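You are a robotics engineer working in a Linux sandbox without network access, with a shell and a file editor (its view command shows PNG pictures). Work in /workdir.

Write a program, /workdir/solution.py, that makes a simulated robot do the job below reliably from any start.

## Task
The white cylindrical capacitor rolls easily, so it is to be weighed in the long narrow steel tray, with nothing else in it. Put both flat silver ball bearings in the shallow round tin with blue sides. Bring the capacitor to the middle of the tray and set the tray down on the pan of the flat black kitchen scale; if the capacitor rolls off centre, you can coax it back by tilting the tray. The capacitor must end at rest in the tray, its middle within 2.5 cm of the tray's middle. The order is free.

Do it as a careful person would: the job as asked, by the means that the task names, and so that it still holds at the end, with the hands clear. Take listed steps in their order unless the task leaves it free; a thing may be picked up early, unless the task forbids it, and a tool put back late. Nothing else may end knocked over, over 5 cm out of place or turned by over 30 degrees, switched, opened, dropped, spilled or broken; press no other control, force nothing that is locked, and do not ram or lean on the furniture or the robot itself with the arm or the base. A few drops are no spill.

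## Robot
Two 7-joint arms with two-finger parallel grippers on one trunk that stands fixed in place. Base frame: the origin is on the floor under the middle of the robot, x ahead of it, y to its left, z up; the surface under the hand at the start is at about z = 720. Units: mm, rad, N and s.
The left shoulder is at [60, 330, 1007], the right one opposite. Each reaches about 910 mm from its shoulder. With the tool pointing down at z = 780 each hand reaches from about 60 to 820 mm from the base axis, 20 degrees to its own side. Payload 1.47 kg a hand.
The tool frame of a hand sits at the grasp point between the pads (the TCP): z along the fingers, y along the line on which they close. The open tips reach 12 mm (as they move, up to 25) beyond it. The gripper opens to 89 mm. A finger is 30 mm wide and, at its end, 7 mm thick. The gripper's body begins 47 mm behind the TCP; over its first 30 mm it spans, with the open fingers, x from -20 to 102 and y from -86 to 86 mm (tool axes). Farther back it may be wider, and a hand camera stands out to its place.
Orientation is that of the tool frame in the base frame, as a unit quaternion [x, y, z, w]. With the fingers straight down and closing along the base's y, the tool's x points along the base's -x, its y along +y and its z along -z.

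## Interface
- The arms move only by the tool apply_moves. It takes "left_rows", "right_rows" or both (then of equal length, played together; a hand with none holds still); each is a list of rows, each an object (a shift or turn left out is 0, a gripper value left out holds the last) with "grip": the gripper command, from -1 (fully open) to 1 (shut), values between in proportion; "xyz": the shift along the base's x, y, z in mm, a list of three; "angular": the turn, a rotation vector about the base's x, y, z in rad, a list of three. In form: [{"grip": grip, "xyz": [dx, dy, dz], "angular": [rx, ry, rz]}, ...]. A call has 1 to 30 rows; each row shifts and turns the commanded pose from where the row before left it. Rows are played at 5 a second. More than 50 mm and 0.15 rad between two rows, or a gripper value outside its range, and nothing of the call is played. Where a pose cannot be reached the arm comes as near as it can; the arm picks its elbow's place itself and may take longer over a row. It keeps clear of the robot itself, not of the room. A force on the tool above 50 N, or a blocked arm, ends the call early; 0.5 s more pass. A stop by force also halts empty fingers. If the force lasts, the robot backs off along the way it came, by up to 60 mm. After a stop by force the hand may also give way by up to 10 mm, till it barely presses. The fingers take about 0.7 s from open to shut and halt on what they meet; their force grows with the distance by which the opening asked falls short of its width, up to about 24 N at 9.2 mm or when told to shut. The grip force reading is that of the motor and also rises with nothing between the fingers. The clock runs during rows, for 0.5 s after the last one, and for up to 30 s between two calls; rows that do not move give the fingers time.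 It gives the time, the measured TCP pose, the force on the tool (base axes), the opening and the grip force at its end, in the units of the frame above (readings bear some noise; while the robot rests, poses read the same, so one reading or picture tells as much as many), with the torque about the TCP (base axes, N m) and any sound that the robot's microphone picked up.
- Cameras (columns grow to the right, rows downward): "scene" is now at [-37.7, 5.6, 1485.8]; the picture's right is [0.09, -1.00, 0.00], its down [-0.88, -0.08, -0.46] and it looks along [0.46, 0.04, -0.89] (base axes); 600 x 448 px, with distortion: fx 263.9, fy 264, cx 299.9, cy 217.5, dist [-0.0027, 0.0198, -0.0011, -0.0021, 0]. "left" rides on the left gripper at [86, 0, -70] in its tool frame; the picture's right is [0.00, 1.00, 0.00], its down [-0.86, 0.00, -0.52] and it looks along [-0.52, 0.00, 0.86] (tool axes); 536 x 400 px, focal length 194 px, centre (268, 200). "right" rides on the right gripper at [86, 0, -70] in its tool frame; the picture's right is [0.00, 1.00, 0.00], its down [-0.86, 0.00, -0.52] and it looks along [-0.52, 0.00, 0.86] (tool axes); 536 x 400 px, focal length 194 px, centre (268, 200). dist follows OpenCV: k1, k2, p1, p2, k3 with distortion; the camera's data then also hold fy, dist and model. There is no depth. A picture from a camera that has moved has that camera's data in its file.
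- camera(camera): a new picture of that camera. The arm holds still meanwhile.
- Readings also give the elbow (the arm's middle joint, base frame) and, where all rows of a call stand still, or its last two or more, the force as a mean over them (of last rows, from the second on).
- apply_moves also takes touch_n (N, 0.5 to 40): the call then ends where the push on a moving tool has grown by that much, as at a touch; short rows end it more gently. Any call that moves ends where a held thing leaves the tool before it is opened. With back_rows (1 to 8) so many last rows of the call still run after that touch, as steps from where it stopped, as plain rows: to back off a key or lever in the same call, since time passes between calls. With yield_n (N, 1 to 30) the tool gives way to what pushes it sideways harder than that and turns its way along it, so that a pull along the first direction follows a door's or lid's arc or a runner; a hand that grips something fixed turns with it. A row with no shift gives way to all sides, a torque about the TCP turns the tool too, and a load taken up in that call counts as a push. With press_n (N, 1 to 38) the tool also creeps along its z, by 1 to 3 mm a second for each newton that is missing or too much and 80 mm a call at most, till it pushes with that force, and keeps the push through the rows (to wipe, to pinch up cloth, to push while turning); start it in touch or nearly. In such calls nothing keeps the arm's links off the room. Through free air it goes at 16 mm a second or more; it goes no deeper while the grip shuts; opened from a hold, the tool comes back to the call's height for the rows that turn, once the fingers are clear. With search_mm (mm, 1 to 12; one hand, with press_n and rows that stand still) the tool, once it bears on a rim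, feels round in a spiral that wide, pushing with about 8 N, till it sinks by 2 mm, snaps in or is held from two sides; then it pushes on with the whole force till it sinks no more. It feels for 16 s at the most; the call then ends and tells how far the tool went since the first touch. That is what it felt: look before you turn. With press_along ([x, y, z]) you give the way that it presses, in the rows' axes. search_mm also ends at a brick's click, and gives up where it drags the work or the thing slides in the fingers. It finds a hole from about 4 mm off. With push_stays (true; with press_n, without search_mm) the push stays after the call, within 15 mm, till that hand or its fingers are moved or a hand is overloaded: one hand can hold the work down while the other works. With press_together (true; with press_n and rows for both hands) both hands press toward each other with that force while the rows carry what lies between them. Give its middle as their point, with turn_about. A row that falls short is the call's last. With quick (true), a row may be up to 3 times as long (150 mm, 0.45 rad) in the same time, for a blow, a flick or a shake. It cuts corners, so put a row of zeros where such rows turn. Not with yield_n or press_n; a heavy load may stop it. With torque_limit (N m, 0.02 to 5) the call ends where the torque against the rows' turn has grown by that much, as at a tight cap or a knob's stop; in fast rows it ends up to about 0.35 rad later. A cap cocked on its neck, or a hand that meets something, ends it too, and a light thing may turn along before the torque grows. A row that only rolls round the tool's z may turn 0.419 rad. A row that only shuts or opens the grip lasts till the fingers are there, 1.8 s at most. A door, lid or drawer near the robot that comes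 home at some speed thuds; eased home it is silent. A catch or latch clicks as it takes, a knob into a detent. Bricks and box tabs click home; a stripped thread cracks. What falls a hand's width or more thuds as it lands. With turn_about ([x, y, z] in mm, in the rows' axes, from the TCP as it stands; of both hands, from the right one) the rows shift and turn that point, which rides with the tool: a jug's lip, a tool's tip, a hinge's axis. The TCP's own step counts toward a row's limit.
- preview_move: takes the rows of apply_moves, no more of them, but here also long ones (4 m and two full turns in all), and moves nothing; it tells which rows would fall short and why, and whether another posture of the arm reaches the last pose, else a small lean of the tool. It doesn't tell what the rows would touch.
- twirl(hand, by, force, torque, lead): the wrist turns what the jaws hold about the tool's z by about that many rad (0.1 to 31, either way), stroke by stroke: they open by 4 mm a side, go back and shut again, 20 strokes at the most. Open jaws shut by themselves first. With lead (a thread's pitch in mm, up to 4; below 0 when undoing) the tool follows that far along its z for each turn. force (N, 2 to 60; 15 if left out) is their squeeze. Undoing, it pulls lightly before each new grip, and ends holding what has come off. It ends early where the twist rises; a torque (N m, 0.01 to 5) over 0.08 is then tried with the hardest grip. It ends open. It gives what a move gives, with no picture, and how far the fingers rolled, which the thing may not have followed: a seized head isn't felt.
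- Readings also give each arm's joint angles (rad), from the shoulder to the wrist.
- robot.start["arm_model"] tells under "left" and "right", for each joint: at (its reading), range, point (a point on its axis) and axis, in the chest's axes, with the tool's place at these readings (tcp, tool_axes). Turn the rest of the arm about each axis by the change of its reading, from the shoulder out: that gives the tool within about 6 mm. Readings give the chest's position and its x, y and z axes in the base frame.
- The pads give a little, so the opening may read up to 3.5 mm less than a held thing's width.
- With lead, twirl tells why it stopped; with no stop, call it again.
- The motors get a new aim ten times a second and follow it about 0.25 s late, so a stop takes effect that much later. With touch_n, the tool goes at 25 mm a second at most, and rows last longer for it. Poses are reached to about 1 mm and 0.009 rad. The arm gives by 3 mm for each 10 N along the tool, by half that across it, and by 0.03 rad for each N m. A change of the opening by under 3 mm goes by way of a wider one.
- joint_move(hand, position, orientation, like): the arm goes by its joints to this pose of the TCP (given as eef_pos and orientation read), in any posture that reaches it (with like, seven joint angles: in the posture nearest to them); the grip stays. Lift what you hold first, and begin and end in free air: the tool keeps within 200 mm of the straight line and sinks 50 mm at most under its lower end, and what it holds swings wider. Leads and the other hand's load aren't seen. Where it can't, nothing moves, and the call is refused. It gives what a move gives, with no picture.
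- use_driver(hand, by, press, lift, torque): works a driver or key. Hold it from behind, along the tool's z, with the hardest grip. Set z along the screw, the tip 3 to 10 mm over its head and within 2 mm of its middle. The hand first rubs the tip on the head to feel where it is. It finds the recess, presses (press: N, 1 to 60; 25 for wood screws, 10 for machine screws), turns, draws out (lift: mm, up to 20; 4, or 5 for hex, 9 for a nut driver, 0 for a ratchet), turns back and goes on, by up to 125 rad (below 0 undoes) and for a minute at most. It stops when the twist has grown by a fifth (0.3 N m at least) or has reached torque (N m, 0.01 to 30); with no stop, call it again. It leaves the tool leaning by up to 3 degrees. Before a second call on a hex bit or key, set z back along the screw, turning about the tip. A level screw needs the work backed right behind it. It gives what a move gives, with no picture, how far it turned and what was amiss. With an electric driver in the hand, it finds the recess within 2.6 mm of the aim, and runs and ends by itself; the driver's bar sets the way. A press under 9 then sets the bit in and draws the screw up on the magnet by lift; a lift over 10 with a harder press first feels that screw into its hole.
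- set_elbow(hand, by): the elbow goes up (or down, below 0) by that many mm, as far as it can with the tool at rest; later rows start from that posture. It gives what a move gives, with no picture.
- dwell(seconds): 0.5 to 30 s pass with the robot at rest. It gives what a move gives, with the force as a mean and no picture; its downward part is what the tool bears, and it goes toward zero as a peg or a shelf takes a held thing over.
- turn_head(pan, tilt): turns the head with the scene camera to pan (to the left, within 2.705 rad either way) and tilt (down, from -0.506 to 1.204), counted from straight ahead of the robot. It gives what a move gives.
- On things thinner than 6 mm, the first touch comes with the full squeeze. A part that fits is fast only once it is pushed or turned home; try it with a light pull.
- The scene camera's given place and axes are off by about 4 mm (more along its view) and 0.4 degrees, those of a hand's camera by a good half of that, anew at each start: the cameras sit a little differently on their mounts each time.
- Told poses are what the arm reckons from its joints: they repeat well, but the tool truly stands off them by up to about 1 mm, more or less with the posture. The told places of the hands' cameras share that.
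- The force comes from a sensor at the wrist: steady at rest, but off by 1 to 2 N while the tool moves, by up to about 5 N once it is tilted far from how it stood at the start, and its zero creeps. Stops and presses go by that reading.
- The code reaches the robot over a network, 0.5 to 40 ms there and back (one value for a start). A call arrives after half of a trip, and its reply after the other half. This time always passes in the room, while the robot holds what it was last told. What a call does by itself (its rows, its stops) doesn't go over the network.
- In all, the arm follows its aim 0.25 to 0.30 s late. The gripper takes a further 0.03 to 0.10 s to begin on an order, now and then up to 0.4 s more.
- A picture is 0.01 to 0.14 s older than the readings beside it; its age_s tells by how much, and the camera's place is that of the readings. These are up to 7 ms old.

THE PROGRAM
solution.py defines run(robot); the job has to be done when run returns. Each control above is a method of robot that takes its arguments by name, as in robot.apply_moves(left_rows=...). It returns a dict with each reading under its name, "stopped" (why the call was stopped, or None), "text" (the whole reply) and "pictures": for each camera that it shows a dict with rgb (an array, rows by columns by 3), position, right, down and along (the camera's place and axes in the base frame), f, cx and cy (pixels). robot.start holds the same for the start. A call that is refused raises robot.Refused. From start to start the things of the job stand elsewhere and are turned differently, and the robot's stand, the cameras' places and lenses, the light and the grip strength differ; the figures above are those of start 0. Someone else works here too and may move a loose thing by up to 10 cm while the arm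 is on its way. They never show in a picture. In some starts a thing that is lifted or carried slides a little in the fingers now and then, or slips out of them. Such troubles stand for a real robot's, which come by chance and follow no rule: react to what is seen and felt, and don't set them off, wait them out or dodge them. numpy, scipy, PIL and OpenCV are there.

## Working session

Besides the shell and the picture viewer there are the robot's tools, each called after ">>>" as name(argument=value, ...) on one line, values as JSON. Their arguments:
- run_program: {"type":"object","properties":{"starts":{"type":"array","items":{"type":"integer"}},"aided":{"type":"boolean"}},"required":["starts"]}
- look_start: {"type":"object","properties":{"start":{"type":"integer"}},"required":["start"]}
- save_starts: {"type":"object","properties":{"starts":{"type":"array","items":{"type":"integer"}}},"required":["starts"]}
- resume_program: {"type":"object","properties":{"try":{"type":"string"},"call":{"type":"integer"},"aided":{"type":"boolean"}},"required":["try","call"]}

Start 0 reads:
time_s: 0.0
left_eef_pos: [541.1, 314.4, 1006.1]
left_orientation: [0.0, 1.0, 0.0, 0.001]
left_wrist_force: [0.0, 0.0, 0.0]
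left_ft_torque: [0.0, 0.0, 0.0]
left_opening: 88.8
left_finger_force: 0.0
left_joint angles: [1.819, -0.705, -1.414, 1.862, -0.7, 1.447, -2.587]
left_elbow: [155.1, 495.1, 1235.9]
right_eef_pos: [511.9, -185.9, 954.7]
right_orientation: [0.0, 1.0, 0.0, 0.0]
right_wrist_force: [0.0, 0.0, 0.0]
right_ft_torque: [0.0, 0.0, 0.0]
right_opening: 88.8
right_finger_force: 0.1
right_joint angles: [-1.115, 0.337, 1.543, 2.032, -0.375, 1.127, -2.55]
right_elbow: [151.0, -395.1, 1282.8]
chest position: [-0.0, 0.0, 1006.8]
chest axes: [[1.0, 0.0004, 0.0], [-0.0004, 1.0, 0.0], [0.0, 0.0, 1.0]]
head pan, tilt: [0.087, 1.087]
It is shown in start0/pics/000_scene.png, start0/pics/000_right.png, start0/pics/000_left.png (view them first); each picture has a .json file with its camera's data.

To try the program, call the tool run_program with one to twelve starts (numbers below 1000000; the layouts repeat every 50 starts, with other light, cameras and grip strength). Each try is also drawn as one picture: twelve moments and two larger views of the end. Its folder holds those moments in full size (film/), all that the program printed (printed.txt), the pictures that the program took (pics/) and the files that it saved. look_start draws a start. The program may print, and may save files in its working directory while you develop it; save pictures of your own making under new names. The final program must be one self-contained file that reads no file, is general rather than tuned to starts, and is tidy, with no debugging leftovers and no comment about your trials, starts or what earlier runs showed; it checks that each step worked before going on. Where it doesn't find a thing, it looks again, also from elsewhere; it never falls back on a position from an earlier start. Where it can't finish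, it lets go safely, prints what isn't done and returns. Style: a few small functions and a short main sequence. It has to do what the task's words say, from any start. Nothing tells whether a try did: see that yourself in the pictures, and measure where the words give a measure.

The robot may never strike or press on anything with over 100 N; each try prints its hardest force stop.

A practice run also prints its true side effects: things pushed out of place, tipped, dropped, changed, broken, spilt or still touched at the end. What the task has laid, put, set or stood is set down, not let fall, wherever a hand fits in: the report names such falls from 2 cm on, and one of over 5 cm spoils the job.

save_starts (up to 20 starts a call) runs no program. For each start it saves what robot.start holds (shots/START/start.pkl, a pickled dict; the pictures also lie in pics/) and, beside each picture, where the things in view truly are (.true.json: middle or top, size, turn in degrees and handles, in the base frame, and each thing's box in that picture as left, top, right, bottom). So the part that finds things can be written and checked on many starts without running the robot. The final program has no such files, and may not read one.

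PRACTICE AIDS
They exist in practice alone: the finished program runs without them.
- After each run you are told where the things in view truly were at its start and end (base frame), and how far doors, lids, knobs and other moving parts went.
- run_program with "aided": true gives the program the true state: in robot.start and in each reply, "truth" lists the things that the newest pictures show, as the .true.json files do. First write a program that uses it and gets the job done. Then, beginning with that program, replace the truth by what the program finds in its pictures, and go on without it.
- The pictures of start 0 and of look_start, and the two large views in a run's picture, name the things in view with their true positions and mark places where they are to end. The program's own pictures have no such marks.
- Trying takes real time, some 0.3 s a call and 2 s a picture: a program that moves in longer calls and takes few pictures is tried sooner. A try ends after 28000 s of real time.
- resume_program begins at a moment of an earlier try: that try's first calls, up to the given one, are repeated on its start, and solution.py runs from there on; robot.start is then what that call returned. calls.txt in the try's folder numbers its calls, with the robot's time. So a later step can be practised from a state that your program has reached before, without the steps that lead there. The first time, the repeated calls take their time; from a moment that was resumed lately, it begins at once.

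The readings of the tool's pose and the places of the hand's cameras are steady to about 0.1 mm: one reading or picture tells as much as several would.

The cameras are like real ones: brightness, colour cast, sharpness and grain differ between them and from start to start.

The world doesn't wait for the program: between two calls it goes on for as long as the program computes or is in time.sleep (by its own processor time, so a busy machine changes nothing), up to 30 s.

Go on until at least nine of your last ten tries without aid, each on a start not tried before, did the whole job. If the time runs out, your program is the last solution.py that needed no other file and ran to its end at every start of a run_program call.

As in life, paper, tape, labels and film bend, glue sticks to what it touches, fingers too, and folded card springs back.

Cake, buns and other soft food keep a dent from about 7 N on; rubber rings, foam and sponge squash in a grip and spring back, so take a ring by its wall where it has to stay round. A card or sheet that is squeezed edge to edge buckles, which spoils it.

```bash
cd /workdir; ls -laR . | head -50; cat start0/pics/*.json; python3 -c "import cv2, scipy, numpy; print(cv2.__version__, scipy.__version__, numpy.__version__)"; nproc; free -g
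```

```text
.:
total 16
drwxr-xr-x  4 agent agent 4096 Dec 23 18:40 .
drwxr-xr-x 22 root  root  4096 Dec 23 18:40 ..
drwxr-xr-x  2 agent agent 4096 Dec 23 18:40 pics
drwxr-xr-x  3 agent agent 4096 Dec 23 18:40 start0

./pics:
total 8
drwxr-xr-x 2 agent agent 4096 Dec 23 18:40 .
drwxr-xr-x 4 agent agent 4096 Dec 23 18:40 ..

./start0:
total 12
drwxr-xr-x 3 agent agent 4096 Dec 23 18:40 .
drwxr-xr-x 4 agent agent 4096 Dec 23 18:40 ..
drwxr-xr-x 2 agent agent 4096 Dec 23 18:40 pics

./start0/pics:
total 1016
drwxr-xr-x 2 agent agent   4096 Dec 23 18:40 .
drwxr-xr-x 3 agent agent   4096 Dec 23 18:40 ..
-rw-r--r-- 1 agent agent    194 Jan  1  1970 000_left.json
-rw-r--r-- 1 agent agent 343821 Jan  1  1970 000_left.png
-rw-r--r-- 1 agent agent    195 Jan  1  1970 000_right.json
-rw-r--r-- 1 agent agent 293569 Jan  1  1970 000_right.png
-rw-r--r-- 1 agent agent    273 Jan  1  1970 000_scene.json
-rw-r--r-- 1 agent agent 378619 Jan  1  1970 000_scene.png
{"position": [455.2, 315.2, 1076.2], "right": [0.0002, 1.0, -0.0019], "down": [0.8552, 0.0008, 0.5183], "along": [0.5183, -0.0016, -0.8552], "f": 194.3, "cx": 268.0, "cy": 200.0, "age_s": 0.122}{"position": [426.6, -186.3, 1024.4], "right": [-0.0007, 1.0, -0.0008], "down": [0.8553, 0.001, 0.5181], "along": [0.5181, -0.0003, -0.8553], "f": 194.3, "cx": 268.0, "cy": 200.0, "age_s": 0.111}{"position": [-37.7, 5.6, 1485.8], "right": [0.0878, -0.9961, 0.0], "down": [-0.8821, -0.0777, -0.4647], "along": [0.4629, 0.0408, -0.8855], "f": 263.9, "cx": 299.9, "cy": 217.5, "fy": 264.0, "dist": [-0.0027, 0.0198, -0.0011, -0.0021, 0], "model": "radial", "age_s": 0.13}4.12.0 1.16.1 2.3.5
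2
               total        used        free      shared  buff/cache   available
Mem:               3           0           3           0           0           3
Swap:              0           0           0
```

View /workdir/start0/pics/000_scene.png

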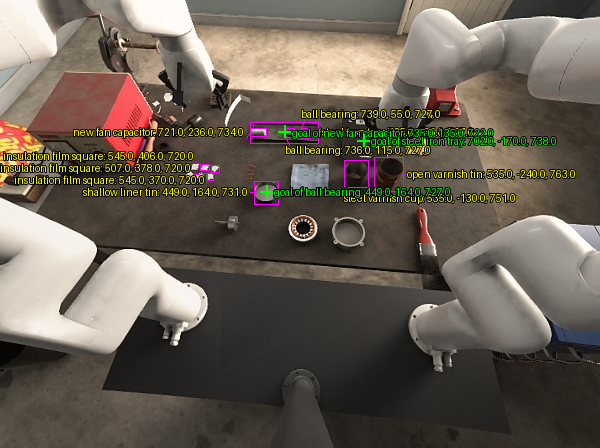

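View /workdir/start0/pics/000_right.png

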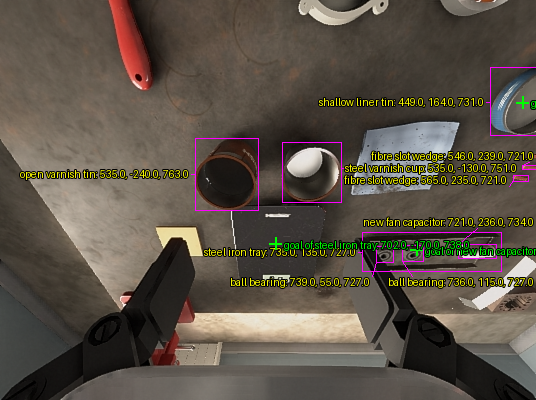

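View /workdir/start0/pics/000_left.png

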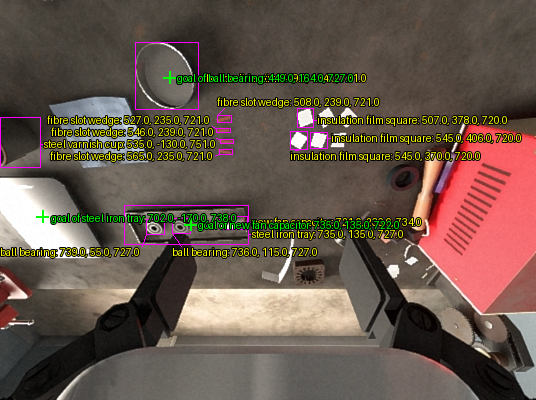

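>>> save_starts(starts=[0,1,2,3,4,5,6,7,8,9,10,11,12,13,14,15,16,17,18,19])

```text
shots/0: start.pkl, pics/000_scene.true.json, pics/000_right.true.json, pics/000_left.true.json
shots/1: start.pkl, pics/000_scene.true.json, pics/000_right.true.json, pics/000_left.true.json
shots/2: start.pkl, pics/000_scene.true.json, pics/000_right.true.json, pics/000_left.true.json
shots/3: start.pkl, pics/000_scene.true.json, pics/000_right.true.json, pics/000_left.true.json
shots/4: start.pkl, pics/000_scene.true.json, pics/000_right.true.json, pics/000_left.true.json
shots/5: start.pkl, pics/000_scene.true.json, pics/000_right.true.json, pics/000_left.true.json
shots/6: start.pkl, pics/000_scene.true.json, pics/000_right.true.json, pics/000_left.true.json
shots/7: start.pkl, pics/000_scene.true.json, pics/000_right.true.json, pics/000_left.true.json
shots/8: start.pkl, pics/000_scene.true.json, pics/000_right.true.json, pics/000_left.true.json
shots/9: start.pkl, pics/000_scene.true.json, pics/000_right.true.json, pics/000_left.true.json
shots/10: start.pkl, pics/000_scene.true.json, pics/000_right.true.json, pics/000_left.true.json
shots/11: start.pkl, pics/000_scene.true.json, pics/000_right.true.json, pics/000_left.true.json
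shots/12: start.pkl, pics/000_scene.true.json, pics/000_right.true.json, pics/000_left.true.json
shots/13: start.pkl, pics/000_scene.true.json, pics/000_right.true.json, pics/000_left.true.json
shots/14: start.pkl, pics/000_scene.true.json, pics/000_right.true.json, pics/000_left.true.json
shots/15: start.pkl, pics/000_scene.true.json, pics/000_right.true.json, pics/000_left.true.json
shots/16: start.pkl, pics/000_scene.true.json, pics/000_right.true.json, pics/000_left.true.json
shots/17: start.pkl, pics/000_scene.true.json, pics/000_right.true.json, pics/000_left.true.json
shots/18: start.pkl, pics/000_scene.true.json, pics/000_right.true.json, pics/000_left.true.json
shots/19: start.pkl, pics/000_scene.true.json, pics/000_right.true.json, pics/000_left.true.json
```

```bash
cd /workdir; ls -R shots/0; cat shots/0/pics/000_scene.true.json; echo; python3 -c "
import pickle
s=pickle.load(open('shots/0/start.pkl','rb'))
for k,v in s.items():
    if k=='pictures':
        for c,p in v.items(): print(c,{a:(b if a!='rgb' else b.shape) for a,b in p.items()})
    else: print(k,repr(v))
"
```

```text
shots/0:
pics
start.pkl

shots/0/pics:
000_left.json
000_left.png
000_left.true.json
000_right.json
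000_right.png
000_right.true.json
000_scene.json
000_scene.png
000_scene.true.json
{"time_s": 0.0, "things": [{"name": "ball bearing", "centre": [736.0, 115.0, 727.0], "size": [35.0, 35.0, 11.0], "yaw": 93.0, "tilt": 0, "foot_top_z": [722.0, 733.0], "box": [285, 128, 294, 137]}, {"name": "shallow liner tin", "centre": [449.0, 164.0, 731.0], "size": [82.0, 80.0, 22.0], "yaw": 82.0, "tilt": 0, "foot_top_z": [720.0, 742.0], "box": [254, 181, 278, 204]}, {"name": "ball bearing", "centre": [739.0, 55.0, 727.0], "size": [35.0, 35.0, 11.0], "yaw": 93.0, "tilt": 0, "foot_top_z": [722.0, 733.0], "box": [301, 128, 310, 138]}, {"name": "new fan capacitor", "centre": [721.0, 236.0, 734.0], "size": [52.0, 25.0, 25.0], "yaw": 93.0, "tilt": 0, "foot_top_z": [722.0, 747.0], "box": [250, 128, 266, 136]}, {"name": "steel iron tray", "top": [735.0, 135.0, 722.0], "size": [250.0, 82.0], "yaw": 93.0}, {"name": "steel iron tray", "centre": [735.0, 135.0, 727.0], "size": [260.0, 90.0, 14.0], "yaw": 93.0, "tilt": 0, "foot_top_z": [720.0, 734.0], "box": [250, 122, 318, 143]}, {"name": "kitchen scale pan", "top": [702.0, -170.0, 738.0], "size": [146.0, 140.0], "yaw": 90.0}, {"name": "open varnish tin", "centre": [535.0, -240.0, 763.0], "size": [74.0, 72.0, 85.0], "yaw": 90.0, "tilt": 0, "foot_top_z": [720.0, 805.0], "box": [374, 157, 403, 191]}, {"name": "steel varnish cup", "centre": [535.0, -130.0, 751.0], "size": [78.0, 76.0, 62.0], "yaw": 90.0, "tilt": 0, "foot_top_z": [720.0, 782.0], "box": [344, 160, 368, 187]}, {"name": "insulation film square", "centre": [545.0, 370.0, 720.0], "corners": [[529.0, 366.0, 720.0], [550.0, 354.0, 720.0], [561.0, 374.0, 720.0], [540.0, 386.0, 720.0]], "top_z": 720.0, "own_corners": [[550.0, 354.0, 720.0], [561.0, 374.0, 720.0], [540.0, 386.0, 720.0], [529.0, 366.0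, 720.0]], "lies_open": 1.0, "box": [211, 165, 219, 172]}, {"name": "insulation film square", "centre": [507.0, 378.0, 720.0], "corners": [[492.0, 385.0, 720.0], [500.0, 363.0, 720.0], [522.0, 372.0, 720.0], [514.0, 393.0, 720.0]], "top_z": 720.0, "own_corners": [[522.0, 372.0, 720.0], [514.0, 393.0, 720.0], [492.0, 385.0, 720.0], [500.0, 363.0, 720.0]], "lies_open": 1.0, "box": [207, 173, 213, 180]}, {"name": "fibre slot wedge", "centre": [546.0, 239.0, 721.0], "size": [24.0, 5.0, 2.0], "yaw": 88.0, "tilt": 0, "foot_top_z": [720.0, 722.0]}, {"name": "fibre slot wedge", "centre": [527.0, 235.0, 721.0], "size": [24.0, 5.0, 2.0], "yaw": 96.0, "tilt": 0, "foot_top_z": [720.0, 722.0]}, {"name": "fibre slot wedge", "centre": [508.0, 239.0, 721.0], "size": [24.0, 5.0, 2.0], "yaw": 104.0, "tilt": 0, "foot_top_z": [720.0, 722.0]}, {"name": "fibre slot wedge", "centre": [565.0, 235.0, 721.0], "size": [24.0, 5.0, 2.0], "yaw": 80.0, "tilt": 0, "foot_top_z": [720.0, 722.0]}, {"name": "insulation film square", "centre": [545.0, 406.0, 720.0], "corners": [[531.0, 398.0, 720.0], [554.0, 392.0, 720.0], [559.0, 415.0, 720.0], [536.0, 420.0, 720.0]], "top_z": 720.0, "own_corners": [[554.0, 392.0, 720.0], [559.0, 415.0, 720.0], [536.0, 420.0, 720.0], [531.0, 398.0, 720.0]], "lies_open": 1.0, "box": [200, 164, 209, 170]}]}
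stopped None
text 'time_s: 0.0\nleft_eef_pos: [541.1, 314.4, 1006.1]\nleft_orientation: [0.0, 1.0, 0.0, 0.001]\nleft_wrist_force: [0.0, 0.0, 0.0]\nleft_ft_torque: [0.0, 0.0, 0.0]\nleft_opening: 88.8\nleft_finger_force: 0.0\nleft_joint angles: [1.819, -0.705, -1.414, 1.862, -0.7, 1.447, -2.587]\nleft_elbow: [155.1, 495.1, 1235.9]\nright_eef_pos: [511.9, -185.9, 954.7]\nright_orientation: [0.0, 1.0, 0.0, 0.0]\nright_wrist_force: [0.0, 0.0, 0.0]\nright_ft_torque: [0.0, 0.0, 0.0]\nright_opening: 88.8\nright_finger_force: 0.1\nright_joint angles: [-1.115, 0.337, 1.543, 2.032, -0.375, 1.127, -2.55]\nright_elbow: [151.0, -395.1, 1282.8]\nchest position: [-0.0, 0.0, 1006.8]\nchest axes: [[1.0, 0.0004, 0.0], [-0.0004, 1.0, 0.0], [0.0, 0.0, 1.0]]\nhead pan, tilt: [0.087, 1.087]'
time_s 0.0
left_eef_pos [541.1, 314.4, 1006.1]
left_orientation [0.0, 1.0, 0.0, 0.001]
left_wrist_force [0.0, 0.0, 0.0]
left_ft_torque [0.0, 0.0, 0.0]
left_opening 88.8
left_finger_force 0.0
left_joint angles [1.819, -0.705, -1.414, 1.862, -0.7, 1.447, -2.587]
left_elbow [155.1, 495.1, 1235.9]
right_eef_pos [511.9, -185.9, 954.7]
right_orientation [0.0, 1.0, 0.0, 0.0]
right_wrist_force [0.0, 0.0, 0.0]
right_ft_torque [0.0, 0.0, 0.0]
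right_opening 88.8
right_finger_force 0.1
right_joint angles [-1.115, 0.337, 1.543, 2.032, -0.375, 1.127, -2.55]
right_elbow [151.0, -395.1, 1282.8]
chest position [-0.0, 0.0, 1006.8]
chest axes [[1.0, 0.0004, 0.0], [-0.0004, 1.0, 0.0], [0.0, 0.0, 1.0]]
head pan, tilt [0.087, 1.087]
scene {'position': array([ -37.7,    5.6, 1485.8]), 'right': array([ 0.0878, -0.9961,  0.    ]), 'down': array([-0.8821, -0.0777, -0.4647]), 'along': array([ 0.4629,  0.0408, -0.8855]), 'f': 263.9, 'cx': 299.9, 'cy': 217.5, 'fy': 264.0, 'dist': array([-0.0027,  0.0198, -0.0011, -0.0021,  0.    ]), 'model': 'radial', 'age_s': 0.13, 'rgb': (448, 600, 3)}
right {'position': array([ 426.6, -186.3, 1024.4]), 'right': array([-7.e-04,  1.e+00, -8.e-04]), 'down': array([0.8553, 0.001 , 0.5181]), 'along': array([ 5.181e-01, -3.000e-04, -8.553e-01]), 'f': 194.3, 'cx': 268.0, 'cy': 200.0, 'age_s': 0.111, 'rgb': (400, 536, 3)}
left {'position': array([ 455.2,  315.2, 1076.2]), 'right': array([ 2.0e-04,  1.0e+00, -1.9e-03]), 'down': array([8.552e-01, 8.000e-04, 5.183e-01]), 'along': array([ 0.5183, -0.0016, -0.8552]), 'f': 194.3, 'cx': 268.0, 'cy': 200.0, 'age_s': 0.122, 'rgb': (400, 536, 3)}
arm_model {'left': {'at': [1.81863, -0.70459, -1.41319, 1.86262, -0.70023, 1.4474, -2.5864], 'range': [[-3.05433, 3.05433], [-2.02458, 2.05949], [-3.05433, 3.05433], [-0.05236, 3.15905], [-3.05433, 3.05433], [-1.65806, 3.10669], [-3.05433, 3.05433]], 'point': [[60.0, 330.0, 0.0], [60.0, 330.0, 0.0], [106.5, 514.0, 223.2], [155.3, 495.2, 228.6], [476.5, 354.5, 245.7], [476.5, 354.5, 245.7], [541.2, 314.3, 148.8]], 'axis': [[0.0, 0.0, -1.0], [0.9695, -0.2452, 0.0], [-0.1588, -0.628, -0.7619], [0.3367, 0.6909, -0.6397], [-0.8432, 0.5237, 0.1218], [0.5276, 0.8495, -0.0002], [-0.001, 0.0009, 1.0]], 'slides': [False, False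, False, False, False, False, False], 'tcp': [541.3, 314.1, -1.0], 'tool_axes': [[-1.0, 0.0006, -0.001], [0.0006, 1.0, -0.0009], [0.001, -0.0009, -1.0]]}, 'right': {'at': [-1.11544, 0.33702, 1.54252, 2.03244, -0.37507, 1.12713, -2.54923], 'range': [[-3.05433, 3.05433], [-2.02458, 2.05949], [-3.05433, 3.05433], [-0.05236, 3.15905], [-3.05433, 3.05433], [-1.65806, 3.10669], [-3.05433, 3.05433]], 'point': [[60.0, -330.0, 0.0], [60.0, -330.0, 0.0], [102.6, -417.0, 276.5], [150.4, -395.2, 276.0], [448.5, -228.7, 194.4], [448.5, -228.7, 194.4], [511.7, -186.2, 97.4]], 'axis': [[0.0, 0.0, 1.0], [0.8981, 0.4398, 0.0], [0.1454, -0.2969, 0.9438], [-0.3895, 0.8597, 0.3305], [0.7495, 0.5044, -0.4287], [-0.5585, 0.8295, -0.0005], [0.0008, 0.0, -1.0]], 'slides': [False, False, False, False, False, False, False], 'tcp': [511.8, -186.2, -52.4], 'tool_axes': [[-1.0, -0.0002, -0.0008], [-0.0002, 1.0, 0.0], [0.0008, 0.0, -1.0]]}}
```

>>> save_starts(starts=[20,21,22,23,24,25,26,27,28,29])

```text
shots/20: start.pkl, pics/000_scene.true.json, pics/000_right.true.json, pics/000_left.true.json
shots/21: start.pkl, pics/000_scene.true.json, pics/000_right.true.json, pics/000_left.true.json
shots/22: start.pkl, pics/000_scene.true.json, pics/000_right.true.json, pics/000_left.true.json
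shots/23: start.pkl, pics/000_scene.true.json, pics/000_right.true.json, pics/000_left.true.json
shots/24: start.pkl, pics/000_scene.true.json, pics/000_right.true.json, pics/000_left.true.json
shots/25: start.pkl, pics/000_scene.true.json, pics/000_right.true.json, pics/000_left.true.json
shots/26: start.pkl, pics/000_scene.true.json, pics/000_right.true.json, pics/000_left.true.json
shots/27: start.pkl, pics/000_scene.true.json, pics/000_right.true.json, pics/000_left.true.json
shots/28: start.pkl, pics/000_scene.true.json, pics/000_right.true.json, pics/000_left.true.json
shots/29: start.pkl, pics/000_scene.true.json, pics/000_right.true.json, pics/000_left.true.json
```

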